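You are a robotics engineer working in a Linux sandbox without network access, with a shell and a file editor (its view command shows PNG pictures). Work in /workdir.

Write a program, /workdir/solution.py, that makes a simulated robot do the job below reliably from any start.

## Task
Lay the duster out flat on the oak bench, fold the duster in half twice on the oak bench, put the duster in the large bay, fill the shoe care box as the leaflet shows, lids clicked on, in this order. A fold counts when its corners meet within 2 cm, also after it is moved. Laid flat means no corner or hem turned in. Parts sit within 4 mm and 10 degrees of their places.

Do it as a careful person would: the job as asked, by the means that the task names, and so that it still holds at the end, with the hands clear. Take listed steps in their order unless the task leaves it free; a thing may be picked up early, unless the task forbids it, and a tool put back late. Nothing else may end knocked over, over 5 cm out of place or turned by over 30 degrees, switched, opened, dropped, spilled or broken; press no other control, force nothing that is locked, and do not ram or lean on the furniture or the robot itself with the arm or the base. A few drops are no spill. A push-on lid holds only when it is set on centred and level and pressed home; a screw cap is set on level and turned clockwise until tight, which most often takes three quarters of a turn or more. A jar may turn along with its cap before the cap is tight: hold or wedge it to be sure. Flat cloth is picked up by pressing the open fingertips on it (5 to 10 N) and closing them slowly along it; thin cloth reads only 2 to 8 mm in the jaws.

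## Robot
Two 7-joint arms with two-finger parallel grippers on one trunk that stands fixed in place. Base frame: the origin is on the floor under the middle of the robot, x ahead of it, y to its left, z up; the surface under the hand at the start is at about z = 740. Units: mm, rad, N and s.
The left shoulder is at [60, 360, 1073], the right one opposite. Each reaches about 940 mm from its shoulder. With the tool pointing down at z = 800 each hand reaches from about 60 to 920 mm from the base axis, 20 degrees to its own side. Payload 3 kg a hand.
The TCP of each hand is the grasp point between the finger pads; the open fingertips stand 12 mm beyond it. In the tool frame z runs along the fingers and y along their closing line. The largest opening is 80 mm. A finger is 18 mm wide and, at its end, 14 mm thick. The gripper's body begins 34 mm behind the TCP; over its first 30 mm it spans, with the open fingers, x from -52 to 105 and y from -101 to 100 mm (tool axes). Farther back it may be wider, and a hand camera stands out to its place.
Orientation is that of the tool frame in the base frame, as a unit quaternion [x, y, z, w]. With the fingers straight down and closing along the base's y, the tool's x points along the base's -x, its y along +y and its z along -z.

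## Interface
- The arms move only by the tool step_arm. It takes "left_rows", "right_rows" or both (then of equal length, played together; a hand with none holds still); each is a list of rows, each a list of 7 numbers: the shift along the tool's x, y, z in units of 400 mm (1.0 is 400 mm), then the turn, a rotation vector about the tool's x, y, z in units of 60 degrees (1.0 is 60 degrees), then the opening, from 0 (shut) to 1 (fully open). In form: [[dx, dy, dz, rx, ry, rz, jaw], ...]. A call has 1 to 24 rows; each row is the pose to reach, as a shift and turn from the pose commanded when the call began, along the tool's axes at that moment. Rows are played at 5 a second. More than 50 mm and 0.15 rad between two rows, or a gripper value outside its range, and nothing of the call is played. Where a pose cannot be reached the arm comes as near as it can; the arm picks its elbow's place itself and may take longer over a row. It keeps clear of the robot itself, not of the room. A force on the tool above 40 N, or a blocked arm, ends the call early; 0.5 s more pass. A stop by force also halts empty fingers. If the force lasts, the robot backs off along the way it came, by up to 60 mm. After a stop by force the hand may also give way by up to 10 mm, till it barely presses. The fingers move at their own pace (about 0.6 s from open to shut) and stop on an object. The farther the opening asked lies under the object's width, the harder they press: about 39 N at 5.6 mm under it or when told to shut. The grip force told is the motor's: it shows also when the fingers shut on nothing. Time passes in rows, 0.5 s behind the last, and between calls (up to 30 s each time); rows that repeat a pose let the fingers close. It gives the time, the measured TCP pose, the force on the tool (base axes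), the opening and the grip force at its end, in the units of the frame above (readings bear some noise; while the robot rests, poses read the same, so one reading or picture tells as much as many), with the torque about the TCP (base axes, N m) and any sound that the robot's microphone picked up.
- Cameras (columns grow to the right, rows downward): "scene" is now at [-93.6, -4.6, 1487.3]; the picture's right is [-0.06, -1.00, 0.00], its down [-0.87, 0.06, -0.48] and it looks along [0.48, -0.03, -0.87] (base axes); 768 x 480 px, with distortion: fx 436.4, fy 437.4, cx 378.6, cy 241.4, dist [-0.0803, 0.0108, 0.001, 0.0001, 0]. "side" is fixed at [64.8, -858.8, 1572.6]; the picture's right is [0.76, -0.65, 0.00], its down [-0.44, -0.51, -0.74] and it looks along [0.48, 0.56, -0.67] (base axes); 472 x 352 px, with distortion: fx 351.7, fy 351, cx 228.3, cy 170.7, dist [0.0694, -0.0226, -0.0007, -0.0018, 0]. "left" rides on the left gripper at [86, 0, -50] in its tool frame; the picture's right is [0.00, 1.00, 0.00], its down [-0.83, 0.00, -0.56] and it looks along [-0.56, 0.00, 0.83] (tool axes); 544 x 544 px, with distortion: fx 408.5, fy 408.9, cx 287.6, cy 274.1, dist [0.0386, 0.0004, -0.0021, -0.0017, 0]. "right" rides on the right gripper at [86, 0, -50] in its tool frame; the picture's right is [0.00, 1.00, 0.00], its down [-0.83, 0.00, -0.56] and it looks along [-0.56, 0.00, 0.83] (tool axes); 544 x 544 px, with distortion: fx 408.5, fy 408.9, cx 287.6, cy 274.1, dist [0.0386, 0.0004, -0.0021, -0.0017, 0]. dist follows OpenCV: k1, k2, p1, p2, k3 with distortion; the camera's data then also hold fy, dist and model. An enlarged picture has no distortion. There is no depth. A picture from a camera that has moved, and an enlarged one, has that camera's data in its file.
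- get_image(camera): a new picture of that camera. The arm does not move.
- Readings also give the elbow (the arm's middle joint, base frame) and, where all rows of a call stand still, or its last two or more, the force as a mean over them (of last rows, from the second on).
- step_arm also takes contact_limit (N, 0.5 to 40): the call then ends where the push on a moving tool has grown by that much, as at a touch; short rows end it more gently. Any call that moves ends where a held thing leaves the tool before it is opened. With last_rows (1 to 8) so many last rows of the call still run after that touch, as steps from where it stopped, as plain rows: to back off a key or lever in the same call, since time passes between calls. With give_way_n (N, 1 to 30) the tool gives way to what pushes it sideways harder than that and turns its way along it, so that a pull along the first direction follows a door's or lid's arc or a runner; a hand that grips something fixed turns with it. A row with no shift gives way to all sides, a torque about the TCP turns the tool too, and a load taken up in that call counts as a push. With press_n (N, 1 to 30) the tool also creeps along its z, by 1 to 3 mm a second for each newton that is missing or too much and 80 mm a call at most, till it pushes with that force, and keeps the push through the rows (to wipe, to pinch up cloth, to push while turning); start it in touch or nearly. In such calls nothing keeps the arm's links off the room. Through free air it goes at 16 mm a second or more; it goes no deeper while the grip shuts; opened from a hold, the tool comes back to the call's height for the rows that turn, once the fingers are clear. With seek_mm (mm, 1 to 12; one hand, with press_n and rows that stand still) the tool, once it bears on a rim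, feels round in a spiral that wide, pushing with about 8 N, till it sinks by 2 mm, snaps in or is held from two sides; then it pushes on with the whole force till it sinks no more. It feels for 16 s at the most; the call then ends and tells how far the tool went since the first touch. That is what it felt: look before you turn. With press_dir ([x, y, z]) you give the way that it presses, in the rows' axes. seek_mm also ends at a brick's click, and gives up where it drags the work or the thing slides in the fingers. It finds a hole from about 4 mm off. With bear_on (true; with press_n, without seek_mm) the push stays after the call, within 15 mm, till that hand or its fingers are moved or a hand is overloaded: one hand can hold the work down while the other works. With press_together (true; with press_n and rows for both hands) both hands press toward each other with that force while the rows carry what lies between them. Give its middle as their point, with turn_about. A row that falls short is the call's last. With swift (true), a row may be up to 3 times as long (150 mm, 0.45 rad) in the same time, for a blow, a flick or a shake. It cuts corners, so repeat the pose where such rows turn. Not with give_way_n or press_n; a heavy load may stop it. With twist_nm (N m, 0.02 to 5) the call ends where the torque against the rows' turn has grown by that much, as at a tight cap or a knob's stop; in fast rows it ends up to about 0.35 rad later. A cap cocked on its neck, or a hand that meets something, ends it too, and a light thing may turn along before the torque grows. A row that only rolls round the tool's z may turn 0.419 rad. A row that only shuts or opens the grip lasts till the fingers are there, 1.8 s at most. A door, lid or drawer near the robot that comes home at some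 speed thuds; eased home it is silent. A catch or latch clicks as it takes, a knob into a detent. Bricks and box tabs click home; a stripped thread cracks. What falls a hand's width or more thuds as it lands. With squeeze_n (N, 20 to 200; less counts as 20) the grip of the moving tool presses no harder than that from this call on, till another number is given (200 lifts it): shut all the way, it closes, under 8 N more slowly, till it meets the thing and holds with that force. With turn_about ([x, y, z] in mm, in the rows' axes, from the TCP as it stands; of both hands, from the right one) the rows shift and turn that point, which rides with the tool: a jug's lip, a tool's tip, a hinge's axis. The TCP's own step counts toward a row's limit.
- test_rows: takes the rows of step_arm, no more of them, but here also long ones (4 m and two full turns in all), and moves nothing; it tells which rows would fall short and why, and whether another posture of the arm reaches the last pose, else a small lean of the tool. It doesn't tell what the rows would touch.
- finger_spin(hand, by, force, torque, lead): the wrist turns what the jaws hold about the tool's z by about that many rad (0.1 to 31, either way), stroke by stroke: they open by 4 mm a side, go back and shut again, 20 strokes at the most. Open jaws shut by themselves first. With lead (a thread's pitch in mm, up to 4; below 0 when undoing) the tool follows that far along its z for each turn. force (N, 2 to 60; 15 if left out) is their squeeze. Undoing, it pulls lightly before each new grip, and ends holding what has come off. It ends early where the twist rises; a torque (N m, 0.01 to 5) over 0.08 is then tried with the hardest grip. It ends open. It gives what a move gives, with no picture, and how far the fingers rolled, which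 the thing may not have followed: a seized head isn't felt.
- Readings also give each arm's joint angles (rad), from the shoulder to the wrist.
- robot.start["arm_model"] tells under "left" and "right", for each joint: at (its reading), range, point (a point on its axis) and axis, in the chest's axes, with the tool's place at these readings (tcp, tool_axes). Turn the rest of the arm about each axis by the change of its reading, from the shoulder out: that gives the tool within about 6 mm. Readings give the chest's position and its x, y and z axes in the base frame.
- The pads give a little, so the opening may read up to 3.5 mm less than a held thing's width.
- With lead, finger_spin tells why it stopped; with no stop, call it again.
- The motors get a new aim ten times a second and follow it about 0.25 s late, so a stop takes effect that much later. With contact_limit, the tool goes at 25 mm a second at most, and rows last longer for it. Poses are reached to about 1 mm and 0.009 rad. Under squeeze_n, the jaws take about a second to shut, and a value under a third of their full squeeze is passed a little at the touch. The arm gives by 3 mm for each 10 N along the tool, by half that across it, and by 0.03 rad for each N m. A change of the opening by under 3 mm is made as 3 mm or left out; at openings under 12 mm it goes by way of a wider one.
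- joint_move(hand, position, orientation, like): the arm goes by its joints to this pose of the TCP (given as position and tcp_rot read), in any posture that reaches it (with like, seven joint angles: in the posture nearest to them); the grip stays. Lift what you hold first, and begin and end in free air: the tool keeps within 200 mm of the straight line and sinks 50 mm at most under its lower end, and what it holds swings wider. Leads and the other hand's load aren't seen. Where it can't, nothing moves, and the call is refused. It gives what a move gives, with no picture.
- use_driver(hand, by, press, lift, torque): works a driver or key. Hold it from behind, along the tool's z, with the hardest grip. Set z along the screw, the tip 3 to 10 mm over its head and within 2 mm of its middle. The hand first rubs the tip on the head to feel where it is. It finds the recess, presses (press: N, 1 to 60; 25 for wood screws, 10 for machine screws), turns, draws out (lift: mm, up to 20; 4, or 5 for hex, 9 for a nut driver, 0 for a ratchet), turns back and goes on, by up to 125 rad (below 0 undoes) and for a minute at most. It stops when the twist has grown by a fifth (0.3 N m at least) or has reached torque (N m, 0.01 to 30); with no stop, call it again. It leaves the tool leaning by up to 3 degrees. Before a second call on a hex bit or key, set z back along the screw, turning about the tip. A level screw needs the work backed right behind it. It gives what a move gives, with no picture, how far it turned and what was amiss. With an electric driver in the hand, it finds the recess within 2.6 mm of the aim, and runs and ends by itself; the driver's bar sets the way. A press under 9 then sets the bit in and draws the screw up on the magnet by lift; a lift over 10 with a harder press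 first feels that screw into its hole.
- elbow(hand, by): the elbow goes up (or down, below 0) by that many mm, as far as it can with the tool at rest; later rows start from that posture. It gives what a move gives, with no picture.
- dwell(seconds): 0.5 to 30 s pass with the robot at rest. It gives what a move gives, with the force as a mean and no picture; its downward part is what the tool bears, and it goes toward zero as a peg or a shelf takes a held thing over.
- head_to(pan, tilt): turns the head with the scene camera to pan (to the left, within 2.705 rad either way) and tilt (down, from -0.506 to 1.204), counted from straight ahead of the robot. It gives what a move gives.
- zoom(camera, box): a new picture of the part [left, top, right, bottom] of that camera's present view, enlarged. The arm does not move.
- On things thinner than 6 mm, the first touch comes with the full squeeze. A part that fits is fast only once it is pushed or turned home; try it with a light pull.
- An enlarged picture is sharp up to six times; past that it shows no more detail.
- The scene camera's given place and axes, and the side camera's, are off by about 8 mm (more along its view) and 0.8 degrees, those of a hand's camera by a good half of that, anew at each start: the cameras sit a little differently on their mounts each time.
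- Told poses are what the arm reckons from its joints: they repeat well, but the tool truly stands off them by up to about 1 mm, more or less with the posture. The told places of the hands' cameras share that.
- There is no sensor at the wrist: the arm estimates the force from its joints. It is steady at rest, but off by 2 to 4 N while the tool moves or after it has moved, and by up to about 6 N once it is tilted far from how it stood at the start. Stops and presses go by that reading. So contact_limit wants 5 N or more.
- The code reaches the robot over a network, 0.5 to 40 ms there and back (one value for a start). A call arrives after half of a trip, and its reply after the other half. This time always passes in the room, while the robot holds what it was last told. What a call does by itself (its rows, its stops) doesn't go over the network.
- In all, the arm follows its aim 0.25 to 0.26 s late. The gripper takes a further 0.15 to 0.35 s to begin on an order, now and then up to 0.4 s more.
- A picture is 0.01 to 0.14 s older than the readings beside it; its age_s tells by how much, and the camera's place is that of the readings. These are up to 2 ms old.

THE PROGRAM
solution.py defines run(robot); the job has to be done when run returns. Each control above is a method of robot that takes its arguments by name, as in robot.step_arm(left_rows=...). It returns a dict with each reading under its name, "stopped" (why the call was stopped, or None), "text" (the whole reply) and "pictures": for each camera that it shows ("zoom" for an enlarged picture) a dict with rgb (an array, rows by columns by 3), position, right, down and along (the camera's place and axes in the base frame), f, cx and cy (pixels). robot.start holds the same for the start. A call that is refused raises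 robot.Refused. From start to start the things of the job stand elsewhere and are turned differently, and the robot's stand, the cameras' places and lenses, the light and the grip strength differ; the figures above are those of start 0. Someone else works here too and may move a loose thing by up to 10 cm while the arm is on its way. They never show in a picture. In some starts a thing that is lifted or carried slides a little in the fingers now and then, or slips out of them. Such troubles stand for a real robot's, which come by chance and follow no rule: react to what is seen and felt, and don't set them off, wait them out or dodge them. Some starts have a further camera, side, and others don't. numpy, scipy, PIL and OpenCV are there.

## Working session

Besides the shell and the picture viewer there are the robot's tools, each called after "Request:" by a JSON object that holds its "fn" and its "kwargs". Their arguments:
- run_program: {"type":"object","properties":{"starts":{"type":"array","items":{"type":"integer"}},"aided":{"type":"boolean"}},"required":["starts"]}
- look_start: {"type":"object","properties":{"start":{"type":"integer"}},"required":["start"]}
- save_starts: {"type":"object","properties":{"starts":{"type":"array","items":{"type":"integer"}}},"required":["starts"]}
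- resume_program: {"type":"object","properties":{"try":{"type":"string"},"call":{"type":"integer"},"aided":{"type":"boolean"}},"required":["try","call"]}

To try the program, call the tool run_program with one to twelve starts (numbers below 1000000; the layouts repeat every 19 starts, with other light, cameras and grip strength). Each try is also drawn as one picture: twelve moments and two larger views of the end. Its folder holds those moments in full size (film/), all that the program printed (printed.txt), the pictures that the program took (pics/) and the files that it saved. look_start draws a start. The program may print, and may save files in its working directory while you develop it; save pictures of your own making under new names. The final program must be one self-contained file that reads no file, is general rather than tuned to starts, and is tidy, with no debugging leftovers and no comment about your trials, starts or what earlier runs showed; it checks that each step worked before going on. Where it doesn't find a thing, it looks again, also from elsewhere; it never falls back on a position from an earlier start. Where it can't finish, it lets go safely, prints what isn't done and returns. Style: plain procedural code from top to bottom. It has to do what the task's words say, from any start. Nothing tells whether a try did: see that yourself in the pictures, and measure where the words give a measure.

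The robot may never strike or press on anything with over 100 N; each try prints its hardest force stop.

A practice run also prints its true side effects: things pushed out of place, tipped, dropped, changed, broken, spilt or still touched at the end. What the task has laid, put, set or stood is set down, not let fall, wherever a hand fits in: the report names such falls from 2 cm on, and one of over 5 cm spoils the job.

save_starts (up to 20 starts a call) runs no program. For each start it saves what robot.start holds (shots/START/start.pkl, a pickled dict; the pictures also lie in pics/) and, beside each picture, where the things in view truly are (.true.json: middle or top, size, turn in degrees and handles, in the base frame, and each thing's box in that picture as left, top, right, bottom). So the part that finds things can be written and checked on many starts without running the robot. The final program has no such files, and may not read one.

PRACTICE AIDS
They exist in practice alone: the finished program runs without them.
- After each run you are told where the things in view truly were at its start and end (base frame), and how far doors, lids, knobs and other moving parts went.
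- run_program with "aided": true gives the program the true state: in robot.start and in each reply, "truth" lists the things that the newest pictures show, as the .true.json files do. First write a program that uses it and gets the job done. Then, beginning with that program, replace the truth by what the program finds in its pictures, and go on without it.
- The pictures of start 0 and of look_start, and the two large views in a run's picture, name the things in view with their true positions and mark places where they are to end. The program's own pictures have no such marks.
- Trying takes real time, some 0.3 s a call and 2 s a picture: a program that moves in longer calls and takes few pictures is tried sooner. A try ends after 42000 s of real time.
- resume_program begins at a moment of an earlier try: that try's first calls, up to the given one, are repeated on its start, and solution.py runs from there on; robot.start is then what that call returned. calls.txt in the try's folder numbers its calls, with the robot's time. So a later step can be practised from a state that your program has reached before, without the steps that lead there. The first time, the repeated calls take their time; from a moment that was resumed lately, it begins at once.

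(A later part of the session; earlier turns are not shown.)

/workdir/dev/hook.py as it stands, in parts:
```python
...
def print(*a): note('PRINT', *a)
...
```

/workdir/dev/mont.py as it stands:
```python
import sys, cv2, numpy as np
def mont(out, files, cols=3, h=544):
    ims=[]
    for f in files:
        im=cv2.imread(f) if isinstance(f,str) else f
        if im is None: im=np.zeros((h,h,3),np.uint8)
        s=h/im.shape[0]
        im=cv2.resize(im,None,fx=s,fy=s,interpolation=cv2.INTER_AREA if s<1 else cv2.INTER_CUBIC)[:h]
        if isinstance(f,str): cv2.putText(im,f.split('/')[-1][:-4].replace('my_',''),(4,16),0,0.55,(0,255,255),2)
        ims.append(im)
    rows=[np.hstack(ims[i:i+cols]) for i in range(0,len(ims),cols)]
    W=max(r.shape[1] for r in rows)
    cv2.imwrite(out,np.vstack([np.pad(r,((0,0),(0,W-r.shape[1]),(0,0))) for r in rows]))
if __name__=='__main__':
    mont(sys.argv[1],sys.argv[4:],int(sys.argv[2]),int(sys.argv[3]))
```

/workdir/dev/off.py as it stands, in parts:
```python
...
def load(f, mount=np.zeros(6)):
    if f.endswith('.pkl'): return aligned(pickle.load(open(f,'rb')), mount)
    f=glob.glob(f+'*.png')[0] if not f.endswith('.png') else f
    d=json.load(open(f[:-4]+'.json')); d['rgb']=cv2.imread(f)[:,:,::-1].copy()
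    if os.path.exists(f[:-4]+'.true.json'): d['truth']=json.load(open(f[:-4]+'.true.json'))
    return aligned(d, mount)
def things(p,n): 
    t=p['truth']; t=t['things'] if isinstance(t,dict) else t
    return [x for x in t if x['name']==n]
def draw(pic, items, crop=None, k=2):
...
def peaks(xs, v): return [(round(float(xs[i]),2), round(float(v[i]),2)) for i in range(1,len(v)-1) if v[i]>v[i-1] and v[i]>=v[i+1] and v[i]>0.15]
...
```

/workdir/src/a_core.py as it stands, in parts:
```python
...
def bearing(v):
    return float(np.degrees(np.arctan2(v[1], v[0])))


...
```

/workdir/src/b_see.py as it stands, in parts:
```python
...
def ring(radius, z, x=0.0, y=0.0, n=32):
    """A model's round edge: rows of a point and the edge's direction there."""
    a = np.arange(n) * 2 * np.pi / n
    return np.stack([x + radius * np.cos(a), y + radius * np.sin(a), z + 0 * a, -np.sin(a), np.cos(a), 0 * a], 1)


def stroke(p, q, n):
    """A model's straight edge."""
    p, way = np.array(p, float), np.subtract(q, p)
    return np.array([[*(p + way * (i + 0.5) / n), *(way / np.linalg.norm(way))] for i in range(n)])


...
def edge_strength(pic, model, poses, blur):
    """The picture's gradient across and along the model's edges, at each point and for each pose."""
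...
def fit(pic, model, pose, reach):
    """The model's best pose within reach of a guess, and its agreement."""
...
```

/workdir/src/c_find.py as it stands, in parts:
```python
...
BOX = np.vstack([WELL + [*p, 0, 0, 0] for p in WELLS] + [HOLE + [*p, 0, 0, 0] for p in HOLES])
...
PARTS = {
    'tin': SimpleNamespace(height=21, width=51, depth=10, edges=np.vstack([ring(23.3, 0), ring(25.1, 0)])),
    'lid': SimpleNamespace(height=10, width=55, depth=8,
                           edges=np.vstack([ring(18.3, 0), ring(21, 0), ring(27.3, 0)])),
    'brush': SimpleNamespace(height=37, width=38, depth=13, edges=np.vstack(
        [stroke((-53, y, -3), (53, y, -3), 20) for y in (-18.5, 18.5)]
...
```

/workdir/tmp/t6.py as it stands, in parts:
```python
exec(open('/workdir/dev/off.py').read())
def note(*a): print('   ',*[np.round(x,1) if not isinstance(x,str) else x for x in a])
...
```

```bash
cd /workdir; cut -c1-260 runs/020_start2/log.txt | sed 's/ tilt 0//; s/measure/m/' ; echo; tail -22 runs/020_start9/log.txt | cut -c1-220
```

```text
3|4 tray 628.3 353.7 238.2 284.5 89.4
5|4 spot tin [78,76,72,63]
5|4 spot lid [78,78,75]
5|4 box [644.6,-273.2,740.0,-7.3] 0.66
23|17 mount [-2.3,1.5,-10.7] [-3.2,1.7,-2.1] 32 err 35.7
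23|17 mount [-1.3,1.7,-9.5] [-1.8,-1.2,1.4] 32 err 11.1
23|17 mount [0.34,4.9,-0.69] [3.4,-5.0,-3.2] 27 err 13.2
23|17 mount [0.70,5.0,-0.92] [3.3,-6.0,-2.5] 27 err 14.2
24|24 mount [-0.89,-2.0,8.4] [10.8,-4.1,-0.49] 11 err 2.0
25|24 tray 657.0 368.0 240.0 294.0 90.0
26|24 spot brush [57]
26|24 spot dauber [68,65]
26|24 found [677.3,-268.0,740.0,-7.3] [black,brown,cream] [black,cream] {('tin', 'black'): [560.7, 290.8, 765.4, 0.0], ('tin', 'brown'): [560.8, 440.8, 766.5, 0.0], ('tin', 'cream'): [560.7, 365.9, 765.5, 0.0], ('lid', 'cream'): [646.4, 440.9, 754.9, 0.0], ('l
26|24 ===== [tin,cream]
26|24 heading -35 0 9.6
28|30 m left tin [560.7,366.0,765.5,0.00] moved [0.00,0.06,0.00,0.00] 0.57 true-est [-0.74,2.0,0.47]
34|36 gripped left 50.2 [-0.84,0.62,0.67] [0.00,-0.30,-0.10]
35|40 carried 50.2
43|50 m right tin [391.4,3.3,761.0,0.00] moved [-1.6,3.3,0.00,0.00] 0.61 true-est [1.6,-1.3,0.00]
49|57 gripped right 50.6 [0.12,0.29,-0.20] [0.20,-2.0,0.80]
50|57 m right tin [390.3,4.6,761.7,0.00] moved [-1.1,1.2,0.66,0.00] 0.62 true-est [1.7,-0.56,-0.66]
52|61 m right tin [739.3,-341.8,834.4,28.7] moved [-0.75,1.1,0.66,0.00] 0.70 true-est [1.7,-0.23,-0.36]
57|66 lowered [0.04,0.54,-0.20] [0.00,-0.60,1.0]
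61|70 box [677.8,-267.8,740.0,-7.3] [0.44,0.19,0.00,-0.04] 0.72
62|70 m right tin [739.2,-340.8,771.3,28.7] moved [-1.2,1.7,2.3,0.00] 0.77 true-est [1.8,-1.2,-2.3]
62|70 ===== [tin,brown]
62|70 heading 50 0 7.3
64|72 m left tin [561.0,441.1,766.5,0.00] moved [0.12,0.25,0.00,0.00] 0.85 true-est [-0.95,1.9,-0.47]
70|79 gripped left 50.4 [0.65,-0.05,0.03] [-0.80,-0.30,0.00]
71|82 carried 50.4
79|93 m right tin [392.6,1.0,761.0,0.00] moved [-0.38,1.0,0.00,0.00] 0.86 true-est [1.4,0.00,0.00]
85|99 gripped right 50.2 [-0.32,-0.10,-0.30] [-1.0,-0.30,2.0]
86|99 m right tin [392.0,2.2,761.9,0.00] moved [-0.62,1.2,0.94,0.00] 0.78 true-est [2.0,-1.2,-0.94]
88|103 m right tin [750.9,-274.5,834.8,28.7] moved [-0.12,1.8,0.84,0.00] 0.73 true-est [1.1,-0.54,-0.84]
93|107 lowered [-0.47,0.02,-0.00] [-1.7,-1.7,3.6]
97|111 box [677.8,-267.9,740.0,-7.3] [0.00,-0.12,0.00,0.02] 0.68
98|111 m right tin [748.4,-275.8,769.8,28.7] moved [-0.81,1.1,0.84,0.00] 0.84 true-est [1.6,-0.21,-0.84]
98|111 ===== [lid,cream]
98|111 heading 55 0 9.1
100|113 m left lid [645.9,441.0,754.9,0.00] moved [-0.56,0.12,0.00,0.00] 0.77 true-est [-0.87,2.0,0.08]
106|120 gripped left 54.6 [0.13,0.32,0.28] [-1.5,-0.20,0.40]
107|123 carried 54.6
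111|127   TEXT stopped in row 3 (left hand): the force on the tool passed its limit at 40 N (the readings are from after the stop); the commanded pose is now the md one
115|134 m right lid [392.3,2.0,750.0,0.00] moved [-0.69,2.0,0.00,0.00] 0.71 true-est [0.69,-1.0,0.00]
121|139 gripped right 54.9 [-0.61,-0.10,0.40] [-0.30,-1.8,0.60]
122|139 m right lid [390.9,3.1,751.4,0.00] moved [-1.4,1.1,1.4,0.00] 0.71 true-est [1.1,-1.1,-0.41]
124|143 m right lid [740.9,-340.8,826.0,28.7] moved [-1.4,0.81,1.1,0.00] 0.68 true-est [1.1,-1.2,-1.0]
129|147 lowered [0.29,0.47,1.5] [-0.80,-1.9,5.6]
130|149   TEXT heard: snap
130|149 pressed [0.79,0.87,0.20] [-11.4,-1.9,29.5]
134|153 box [677.6,-267.8,740.0,-7.3] [-0.12,0.06,0.00,0.00] 0.70
135|153 m right lid [740.3,-340.6,774.8,28.7] moved [-0.56,1.9,3.8,0.00] 0.83 true-est [1.7,-1.4,-2.8]
135|153 ===== [lid,brown]
135|153 heading -50 0 2.8
137|155 m left lid [645.8,291.1,755.1,0.00] moved [0.12,0.62,0.00,0.00] 0.80 true-est [-0.82,1.9,-0.12]
143|161 gripped left 55.0 [-0.02,-0.28,0.18] [0.10,-0.40,-0.60]
144|164 carried 55.0
152|175 m right lid [391.1,2.7,750.0,0.00] moved [-1.9,2.7,0.00,0.00] 0.77 true-est [0.94,-0.69,0.00]
158|181 gripped right 55.0 [-0.36,-0.19,-0.80] [0.20,-1.1,-0.20]
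159|181 m right lid [389.8,3.6,751.7,0.00] moved [-1.2,0.94,1.7,0.00] 0.77 true-est [1.2,-0.62,-0.69]
161|184 m right lid [748.7,-275.4,826.7,28.7] moved [-1.1,0.69,1.8,0.00] 0.72 true-est [1.3,-0.58,-0.68]
164|188 lowered [-0.08,0.45,1.3] [-0.70,-0.50,3.1]
165|189   TEXT heard: snap
165|189 pressed [1.4,0.85,-2.8] [-10.1,-1.9,28.5]
169|194 box [677.5,-267.4,740.0,-7.3] [-0.19,0.44,0.00,-0.06] 0.70
170|194 m right lid [749.0,-276.2,773.0,28.7] moved [-0.06,0.75,2.0,0.00] 0.74 true-est [2.0,-0.80,-0.97]
170|194 ===== [brush,brown]
170|194 heading 88.8 -20 15.3
172|198 m left brush [719.7,326.5,782.0,89.7] moved [1.4,0.38,0.00,0.89] 0.68 true-est [-1.7,1.5,0.00]
178|204 gripped left 37.4 [0.72,-0.00,0.20] [0.90,0.90,-0.90]
179|208 carried 37.4
187|220 m right brush [392.1,2.2,777.0,90.5] moved [-0.94,2.2,0.00,0.77] 0.62 true-est [1.9,-1.2,0.00]
193|226 gripped right 37.4 [0.54,0.21,0.50] [0.10,-0.10,0.90]
194|226 m right brush [390.4,4.2,777.8,90.5] moved [-1.6,2.1,0.84,0.06] 0.46 true-est [2.6,-3.2,-0.84]
196|229 m right brush [808.4,-284.2,849.3,82.6] moved [-1.8,-0.19,0.38,-0.06] 0.54 true-est [2.6,-0.77,-0.27]
201|236 lowered [0.57,0.57,0.10] [0.10,-1.0,3.6]
205|240 box [678.0,-267.8,740.0,-7.3] [0.56,-0.38,0.00,0.06] 0.70
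206|240 m right brush [810.0,-284.1,785.7,82.4] moved [-0.38,0.44,0.66,-0.24] 0.73 true-est [1.0,-0.93,-0.66]
206|240 ===== [dauber,cream]
206|240 heading -35 0 9.9
208|244 m left dauber [775.5,445.9,835.0,-33.8] moved [0.44,0.38,0.00,0.00] 0.57 true-est [-0.50,2.1,0.00]
214|250 gripped left 25.4 [0.20,0.06,-0.10] [-0.50,-0.80,-0.30]
215|254 carried 25.4
220|263 m right dauber [393.1,3.0,830.0,29.5] moved [0.06,3.0,0.00,0.00] 0.62 true-est [-0.06,-2.0,0.00]
226|271 gripped right 25.8 [0.34,0.60,0.30] [-1.7,0.60,1.0]
227|271 m right dauber [392.2,4.1,831.5,29.0] moved [-0.81,1.1,1.5,0.00] 0.42 true-est [-0.25,-1.1,-1.5]
229|275 m right dauber [799.1,-367.7,904.1,28.8] moved [-1.2,0.81,1.4,0.00] 0.35 true-est [0.94,-0.29,-1.1]
234|281 lowered [-0.01,-0.57,-0.20] [1.5,-1.6,3.1]
238|285 box [677.5,-267.3,740.0,-7.5] [-0.56,0.50,0.00,-0.20] 0.62
239|285 m right dauber [798.7,-365.6,839.2,-30.1] moved [-1.8,1.4,1.2,0.00] 0.62 true-est [1.3,-1.4,-1.2]
239|285 ===== [dauber,black]
239|285 heading 0 0 61.0
241|287 m left dauber [775.9,385.2,835.0,1.6] moved [0.69,-0.50,0.00,0.00] 0.57 true-est [-0.88,2.8,0.00]
247|292 gripped left 25.4 [0.23,0.15,-0.70] [-0.70,-0.20,0.60]
248|296 carried 25.4
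255|307 m right dauber [390.9,2.2,830.0,29.9] moved [-2.1,2.2,0.00,0.00] 0.68 true-est [1.1,-0.25,0.00] tilt 1
261|312 gripped right 25.9 [0.76,-0.15,0.10] [-1.0,-0.20,1.0]
262|312 m right dauber [391.1,3.2,831.6,29.6] moved [0.12,1.0,1.6,0.00] 0.47 true-est [-0.06,-0.25,-1.6] tilt 1
264|316 m right dauber [821.6,-202.0,905.5,29.2] moved [1.1,1.6,1.2,0.00] 0.49 true-est [-0.59,-1.0,-1.5] tilt 1
269|322 lowered [-0.03,-0.31,4.5] [-1.3,-1.2,1.2]
270|339   TEXT the right tool went since the first touch: [2.9, 2.2, -1.4]
270|339 sought [3.0,1.5,-1.4] [-4.5,-2.2,8.0]
271|340 lowered [2.8,1.2,-1.5] [-5.6,-1.8,7.2]
275|344 box [679.2,-266.7,740.0,-7.4] [1.8,0.56,0.00,0.10] 0.49
276|344 m right dauber [825.2,-199.5,836.5,32.6] moved [4.1,2.9,-1.5,0.00] 0.66 true-est [-1.2,-2.5,1.5]
276|344 END real 1422.9

62|68 heading -50 0 7.1
64|71 measure left tin [545.8,486.3,765.7,0.00] moved [0.69,0.56,0.00,0.00] 0.84 true-est [0.18,-2.3,0.27] tilt 0
70|77 gripped left 0.00 [-0.22,1.0,0.17] [0.90,0.70,1.5]
71|80 carried 0.00
79|91 measure right tin [347.1,9.3,761.0,0.00] moved [4.1,9.3,0.00,0.00] 0.04 true-est [190.9,324.7,5.0] tilt 0
79|91 Traceback (most recent call last):
  File "solution.py", line 691, in run
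    try: (globals().get('main') or _run)(_Wrap(robot))
         ~~~~~~~~~~~~~~~~~~~~~~~~~~~~~~~^^^^^^^^^^^^^^
  File "solution.py", line 701, in main
    note('=====', name); fetch(name, relay); stow(name); _save()
                                             ~~~~^^^^^^
  File "solution.py", line 612, in stow
    offset = pick('right', name, heading, pitch)
  File "solution.py", line 571, in pick
    p = grip_point(kind, pose, shift)
  File "solution.py", line 549, in grip_point
    return pose[:3] + shift * unit(pose[3]) + (12 - PARTS[kind].depth) * UP
           ~~~~^^^^
TypeError: 'NoneType' object is not subscriptable

79|91 END real 371.5
```

```bash
cd /workdir/runs/020_start2 && ls pics/*.png | tr '\n' ' ' | sed 's/pics\///g; s/.png//g'; sed -n 107,112p calls.txt
```

```text
000_left 000_right 000_scene 000_side 003_scene 004_zoom 005_zoom 007_left 008_right 011_left 012_right 014_left 015_right 017_left 018_right 021_left 022_right 024_left 025_right 028_scene 029_zoom 032_left 050_right 058_right 061_right 071_right 072_right 075_left 093_right 101_right 104_right 114_right 115_right 117_left 135_right 143_right 145_right 156_right 157_right 160_left 177_right 184_right 186_right 195_right 196_right 199_left 216_right 223_right 225_right 235_right 236_right 238_left 252_right 259_right 262_right 271_right 272_right 274_left 290_right 297_right 299_right 311_right 312_right 107 123.2 s step_arm
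108 123.9 s step_arm
109 124.6 s step_arm
110 125.4 s step_arm
111 126.7 s step_arm
112 128.1 s step_arm
```

```bash
cd /workdir/runs/020_start2/pics && python3 /workdir/dev/mont.py /workdir/tmp/m.png 4 400 061_right.png 145_right.png 225_right.png 262_right.png 299_right.png 252_right.png 135_right.png 312_right.png
```

```text
(no output)
```

View /workdir/tmp/m.png

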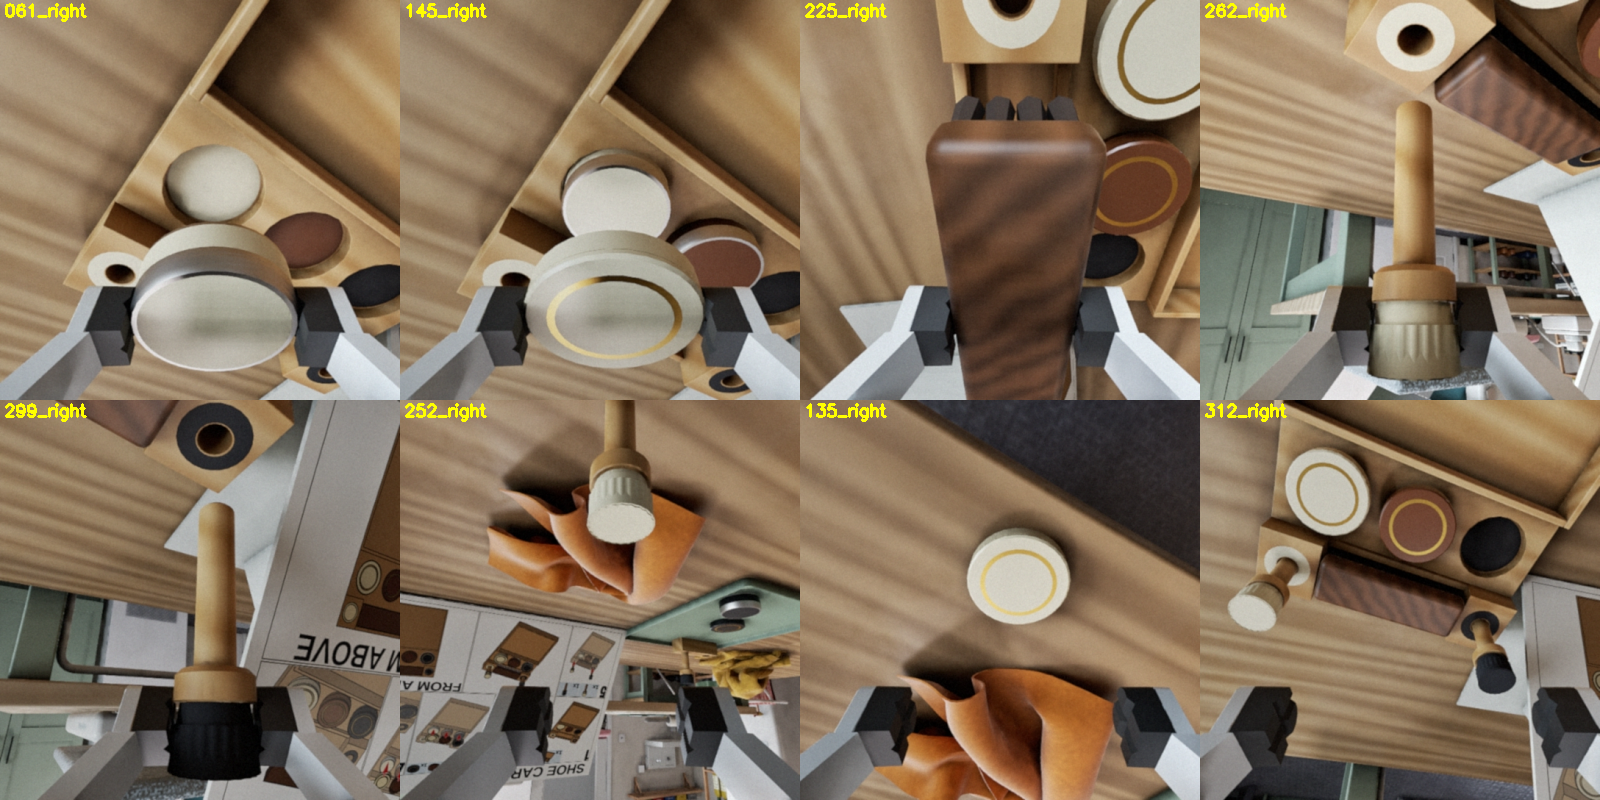

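```bash
cd /workdir && cat > tmp/t8.py <<'E'
exec(open('/workdir/dev/off.py').read())
st=pickle.load(open(sorted(glob.glob('runs/020_start2/state_*'))[1],'rb')); m=st['mount']['right']; box=st['box']; print(box)
D='runs/020_start2/pics/'
def scan(pics, f, xs): 
    v=np.mean([[np.sqrt(edge_strength(p,f(x),q,0.8)[0]).mean() for x in xs] for p,q in pics],0); return peaks(xs,v)
pics=[(p,fit(p,BOX,box,(3,3,0,1))[0]) for p in [load(D+n,m) for n in ('012','015','018','022','025','071')]]
print('wall x',scan(pics,lambda x:stroke((x,-90,36),(x,90,36),60),np.arange(24,38,.1)))
print('near wall x',scan(pics,lambda x:stroke((x,-90,36),(x,90,36),60),np.arange(-166,-148,.1)))
for s in (1,-1):
    print('side y',scan(pics,lambda y:stroke((-100,s*y,36),(20,s*y,36),60),np.arange(95,112,.1)))
    print('block x',scan(pics,lambda x:stroke((x,s*65,36),(x,s*100,36),40),np.r_[np.arange(104,112,.1),np.arange(156,164,.1)]))
    print('block y',scan(pics,lambda y:stroke((112,s*y,36),(156,s*y,36),40),np.r_[np.arange(57,65,.1),np.arange(101,109,.1)]))
print('trough x',scan(pics,lambda x:stroke((x,-50,21),(x,50,21),60),np.r_[np.arange(104,118,.1),np.arange(150,164,.1)]))
# dauber in hand
ims=[]
for n,q in (('259',[393.1,3.0,830]),('297',[390.9,2.2,830])):
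    p=load(D+n,m); q=np.r_[q,bearing(q-p['at'])]
    sides=lambda r,z0,z1: np.vstack([stroke((0,y,z0),(0,y,z1),12) for y in (-r,r)])
    q,s=fit(p,sides(6.9,-45,-85),q,(0,3,0,0)); print(q,s)
    P=[(p,q)]
    print(' stem r',scan(P,lambda r:sides(r,-45,-85),np.arange(5,9,.05)),'collar r',scan(P,lambda r:sides(r,-22,-28),np.arange(11,16,.05)))
    arc=lambda r,z: ring(r,z,n=64)[22:43]
    print(' arcs13',scan(P,lambda z:arc(13,z),np.arange(-40,4,.1)),'tip',scan(P,lambda z:arc(6.8,z),np.arange(-96,-84,.1)))
    ims.append(draw(p,[(np.vstack([sides(6.9,-45,-85),arc(6.8,-90),arc(13,-20),arc(13,-30),arc(13.2,0)]),q)],crop=60))
p=load(D+'225',m); q,s=fit(p,PARTS['brush'].edges,[808.4,-284.2,849.3,82.6],(2,2,2,1)); ims.append(draw(p,[(PARTS['brush'].edges,q)],k=1))
mont('tmp/m.png',ims,3,544)
E
python3 tmp/t8.py
```

```text
[ 677.77 -267.77  740.     -7.3 ]
wall x [(25.7, 0.3), (27.3, 0.35), (29.2, 0.53), (34.1, 0.26), (36.8, 0.18)]
near wall x []
side y []
block x [(107.9, 0.55), (159.9, 0.24)]
block y [(60.9, 0.25), (101.0, 0.16), (105.2, 0.35)]
side y [(97.0, 0.16)]
block x [(104.8, 0.24), (107.9, 0.66), (160.0, 0.2)]
block y [(57.2, 0.21), (61.0, 0.53), (105.4, 0.16)]
trough x [(105.4, 0.53), (107.4, 0.7), (113.1, 0.29), (153.1, 0.71), (159.1, 0.38)]
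[393.1    4.31 830.    29.04] 0.7372232446395963
 stem r [(5.7, 0.16), (5.8, 0.16), (7.15, 0.49)] collar r [(11.15, 0.17), (11.95, 0.21), (13.5, 0.37), (14.35, 0.18), (14.85, 0.2), (15.35, 0.18), (15.65, 0.19)]
 arcs13 [(-38.8, 0.16), (-38.5, 0.17), (-38.0, 0.16), (-36.6, 0.19), (-35.6, 0.18), (-35.2, 0.16), (-34.3, 0.17), (-32.7, 0.15), (-30.2, 0.16), (-29.1, 0.16), (-27.1, 0.4), (-25.5, 0.35), (-17.7, 0.26), (-17.1, 0.3), (-16.3, 0.27), (-11.1, 0.3), (1.7, 0.67), (3.1, 0.17)] tip [(-91.6, 0.42), (-90.1, 0.29), (-84.7, 0.15), (-84.3, 0.15)]
[390.9    3.58 830.    29.57] 0.6871828501013587
 stem r [(5.3, 0.16), (7.15, 0.47)] collar r [(11.85, 0.25), (13.05, 0.36), (15.6, 0.19), (15.8, 0.19), (15.9, 0.19)]
 arcs13 [(-37.6, 0.16), (-35.9, 0.18), (-35.4, 0.18), (-34.6, 0.17), (-33.2, 0.16), (-27.6, 0.23), (-26.6, 0.31), (-25.2, 0.38), (-16.8, 0.63), (-15.4, 0.2), (-15.1, 0.21), (-14.3, 0.19), (-14.1, 0.19), (-13.5, 0.19), (-13.3, 0.19), (-12.6, 0.19), (-12.4, 0.19), (-10.9, 0.23), (-10.0, 0.18), (-9.7, 0.17), (-9.3, 0.17), (-9.0, 0.17), (-8.7, 0.18), (-8.4, 0.2), (-8.1, 0.19), (-7.6, 0.19), (-6.5, 0.19), (-5.5, 0.19), (-5.0, 0.18), (-4.7, 0.19), (-4.4, 0.19), (-3.9, 0.2), (-3.6, 0.21), (-2.9, 0.17), (-2.7, 0.17), (-2.4, 0.18), (-1.4, 0.19), (-1.1, 0.18), (-0.6, 0.19), (-0.2, 0.19), (0.2, 0.2), (0.7, 0.19), (1.6, 0.9)] tip [(-93.7, 0.16), (-90.7, 0.4), (-89.1, 0.39), (-86.5, 0.16), (-86.3, 0.16), (-85.8, 0.15), (-85.5, 0.15), (-84.5, 0.16)]
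```

View /workdir/tmp/m.png

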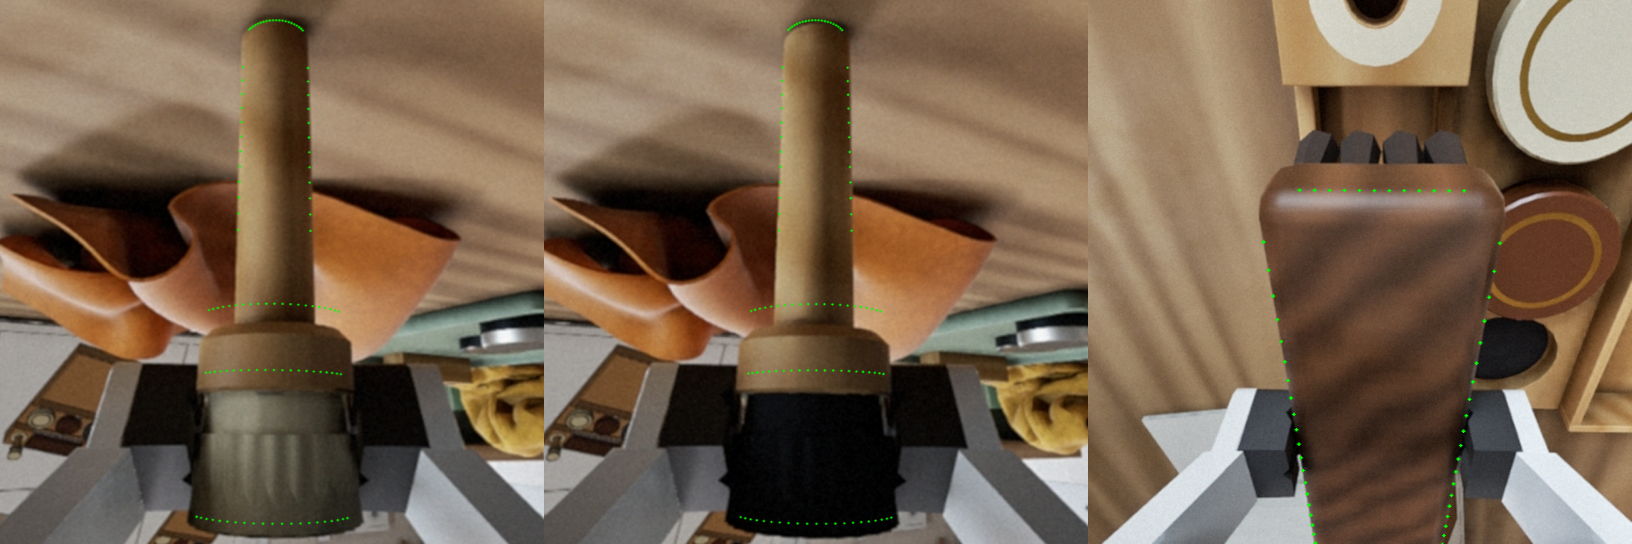

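```bash
cd /workdir
cat > tmp/t9.py <<'E'
exec(open('/workdir/dev/off.py').read())
ims=[]
for n in 'cfi':
  for k in (2,5,17,18):
    p=load(f'runs/018_start{k}/my_{n}.pkl'); d=things(p,'duster')[0]; x0,y0,x1,y1=d['box']
    cx,cy=(x0+x1)/2,(y0+y1)/2; s=max(x1-x0,(y1-y0)*1.25)+24
    ims.append(cv2.resize(cv2.getRectSubPix(p['rgb'][:,:,::-1].copy(),(int(s),int(s/1.25)),(cx,cy)),(420,336),interpolation=cv2.INTER_CUBIC))
mont('tmp/m.png',ims,4,336)
E
python3 tmp/t9.py
```

```text
Traceback (most recent call last):
  File "/workdir/tmp/t9.py", line 5, in <module>
    p=load(f'runs/018_start{k}/my_{n}.pkl'); d=things(p,'duster')[0]; x0,y0,x1,y1=d['box']
                                                                                  ~^^^^^^^
KeyError: 'box'
```

View /workdir/tmp/m.png

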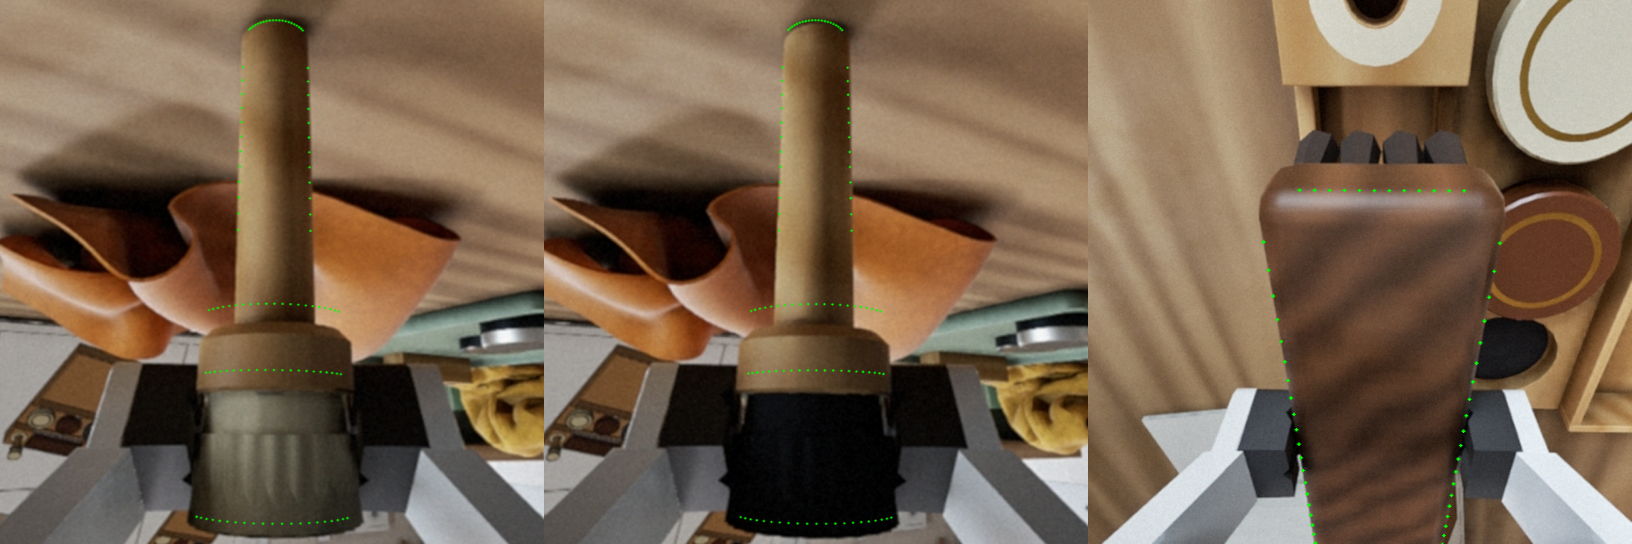

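```bash
cd /workdir && ls && wc -l src/* dev/* && cat src/a_core.py
```

```text
__pycache__
dev
pics
runs
shots
solution.py
src
start0
tmp
  176 src/a_core.py
  132 src/b_see.py
  207 src/c_find.py
  130 src/e_parts.py
  160 dev/base.py
    3 dev/build.sh
   51 dev/cl.py
   53 dev/cl2.py
   21 dev/e1.py
   22 dev/e10.py
   36 dev/e2.py
   20 dev/e3.py
   60 dev/e4.py
   75 dev/e5.py
   20 dev/e6.py
   52 dev/e7.py
   29 dev/e8.py
   41 dev/e9.py
   49 dev/hook.py
  114 dev/lib.py
   39 dev/mock.py
   15 dev/mont.py
   28 dev/off.py
   18 dev/q.py
    0 dev/queue.json
   81 dev/see.py
   12 dev/sum.py
    7 dev/x1.py
 1651 total
"""Folds the duster, lays it in the shoe care box and fills the box as its leaflet shows.

Lengths are in mm in the robot's base frame, angles in degrees. A thing's pose is (x, y, z, yaw).
A hand's heading is the way it faces: its camera is behind, and its fingers close across that way.
"""
from types import SimpleNamespace

import cv2
import numpy as np
from scipy import ndimage
from scipy.optimize import least_squares
from scipy.spatial.transform import Rotation as Rot

BENCH = 740.0
HANDS = ('left', 'right')
SIDE = {'left': 1, 'right': -1}
SHOULDER = {'left': np.array([60.0, 360.0, 1073.0]), 'right': np.array([60.0, -360.0, 1073.0])}
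DOWN = Rot.from_quat([0, 1, 0, 0])
UP = np.array([0.0, 0.0, 1.0])
COLOURS = ('black', 'brown', 'cream')

now = SimpleNamespace()  # the robot, its last readings and what has been found so far


class Stuck(Exception):
    """A step that could not be done."""


# ---------------------------------------------------------------- geometry

def unit(degrees):
    return np.array([np.cos(np.radians(degrees)), np.sin(np.radians(degrees)), 0.0])


def bearing(v):
    return float(np.degrees(np.arctan2(v[1], v[0])))


def wrap(degrees, centre=0.0, span=360.0):
    return (degrees - centre + span / 2) % span - span / 2 + centre


def at(p, z):
    return np.array([p[0], p[1], z], float)


def apart(p, q):
    """Distance as seen from above."""
    return float(np.hypot(p[0] - q[0], p[1] - q[1]))


def facing(heading, pitch=0.0):
    """Tool pointing down; a positive pitch swings the fingers forward."""
    return Rot.from_euler('ZY', [heading, -pitch], degrees=True) * DOWN


def placed(points, poses, shift=1):
    """Points of a thing's own frame in the base frame, for one pose or many."""
    poses = np.asarray(poses, float)[..., None, :]
    c, s = np.cos(np.radians(poses[..., 3])), np.sin(np.radians(poses[..., 3]))
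    x, y, z = np.atleast_2d(np.asarray(points, float)).T
    return np.stack([c * x - s * y, s * x + c * y, z + 0 * c], -1) + shift * poses[..., :3]


def grid(pose, reach, steps):
    axes = [c + np.arange(-round(r / s), round(r / s) + 1) * s for c, r, s in zip(pose, reach, steps)]
    return np.stack(np.meshgrid(*axes, indexing='ij'), -1)


# ---------------------------------------------------------------- moving

def position(hand):
    return np.array(now.reading[hand + '_position'], float)


def rotation(hand):
    return Rot.from_quat(now.reading[hand + '_tcp_rot'])


def opening(hand):
    return now.reading[hand + '_opening']


def split(hand, turn):
    """A tool's rotation as its lean and its heading, the heading counted within the wrist's range."""
    turn = turn * DOWN.inv()
    x, y, z, w = turn.as_quat()
    heading = np.radians(wrap(np.degrees(2 * np.arctan2(z, w)), -50 * SIDE[hand]))
    return np.r_[(turn * Rot.from_rotvec(-heading * UP)).as_rotvec()[:2], heading]


def joined(v):
    return Rot.from_rotvec([v[0], v[1], 0]) * Rot.from_rotvec(v[2] * UP) * DOWN


def play(paths, **options):
    """Plays each hand's list of (position, rotation, opening); tells whether all of it was played."""
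    for i in range(0, len(next(iter(paths.values()))), 24):
        rows = {}
        for hand, path in paths.items():
            back = rotation(hand).inv()
            rows[hand + '_rows'] = [
                [*(back.apply(p - position(hand)) / 400).tolist(),
                 *((back * turn).as_rotvec() / np.radians(60)).tolist(), float(np.clip(jaw / 80, 0, 1))]
                for p, turn, jaw in path[i:i + 24]]
        now.reading = now.robot.step_arm(**rows, **options)
        whole = not now.reading['stopped'] and 'out of reach' not in now.reading['text']
        for hand, path in paths.items():
            p, turn, jaw = path[i:i + 24][-1]
            now.aim[hand] = (p, turn, jaw) if whole else (position(hand), rotation(hand), jaw)
        if not whole:
            return False
    return True


def go(ways, step=45.0, **options):
    """Takes hands together through waypoints (position, rotation, opening); None keeps what was before."""
    paths = {hand: [] for hand in ways}
    last = {hand: now.aim[hand] for hand in ways}
    begin = {hand: (position(hand), split(hand, rotation(hand))) for hand in ways}
    for stage in zip(*ways.values()):
        last = {hand: tuple(old if new is None else new for old, new in zip(last[hand], point))
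                for hand, point in zip(ways, stage)}
        end = {hand: (np.array(last[hand][0], float), split(hand, last[hand][1])) for hand in ways}
        rows = max(int(max(np.linalg.norm(end[hand][0] - begin[hand][0]) / step,
                           np.linalg.norm(end[hand][1] - begin[hand][1]) / 0.14)) + 1 for hand in ways)
        for hand in ways:
            for t in np.arange(1, rows + 1) / rows:
                p, v = (a + (b - a) * t for a, b in zip(begin[hand], end[hand]))
                paths[hand].append((p, joined(v), last[hand][2]))
        begin = end
    return play(paths, **options)


def move(hand, p=None, turn=None, jaw=None, **options):
    return go({hand: [(p, turn, jaw)]}, **options)


def travel(ways, step=45.0):
    """A move that has to arrive; an arm that falls short tries again in another posture."""
    if go(ways, step):
        return
    if now.reading['stopped']:
        raise Stuck('a move was stopped: ' + str(now.reading['stopped']))
    for hand, way in ways.items():
        p, turn, jaw = (next((point[i] for point in way[::-1] if point[i] is not None), None) for i in range(3))
        if not move(hand, p, turn, jaw):
            raise Stuck('the %s hand does not get where it should' % hand)


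def settle(hand, p=None, turn=None):
    """Brings a hand exactly onto a pose that it is near."""
    for _ in range(3):
        p, turn = (old if new is None else new for old, new in zip(now.aim[hand], (p, turn)))
        if np.linalg.norm(position(hand) - p) < 0.25 and (rotation(hand).inv() * turn).magnitude() < 0.003:
            return
        move(hand, p, turn)


def set_jaws(hand, jaw):
    p, turn = position(hand), rotation(hand)
    return play({hand: [(p, turn, jaw)] * 2}, squeeze_n=60)


def leaned(hand, p, turn):
    """The rotation, tipped as far as the arm needs it very near its shoulder or very far from it."""
    way = at(np.subtract(p, SHOULDER[hand]), 0)
    r = np.linalg.norm(way)
    tip = np.arcsin(np.clip((380 - r) / 210, 0, 0.57)) - np.arcsin(np.clip((r - 770) / 210, 0, 0.5))
    return Rot.from_rotvec(np.cross(UP, way / r) * tip) * turn


def park(*hands):
    """Lifts hands and draws them aside, out of the head camera's view of the bench."""
    travel({hand: [(at(position(hand), max(position(hand)[2], BENCH + 150)), None, None),
                   ([520, 380 * SIDE[hand], BENCH + 340], facing(0), None)] for hand in hands})
```

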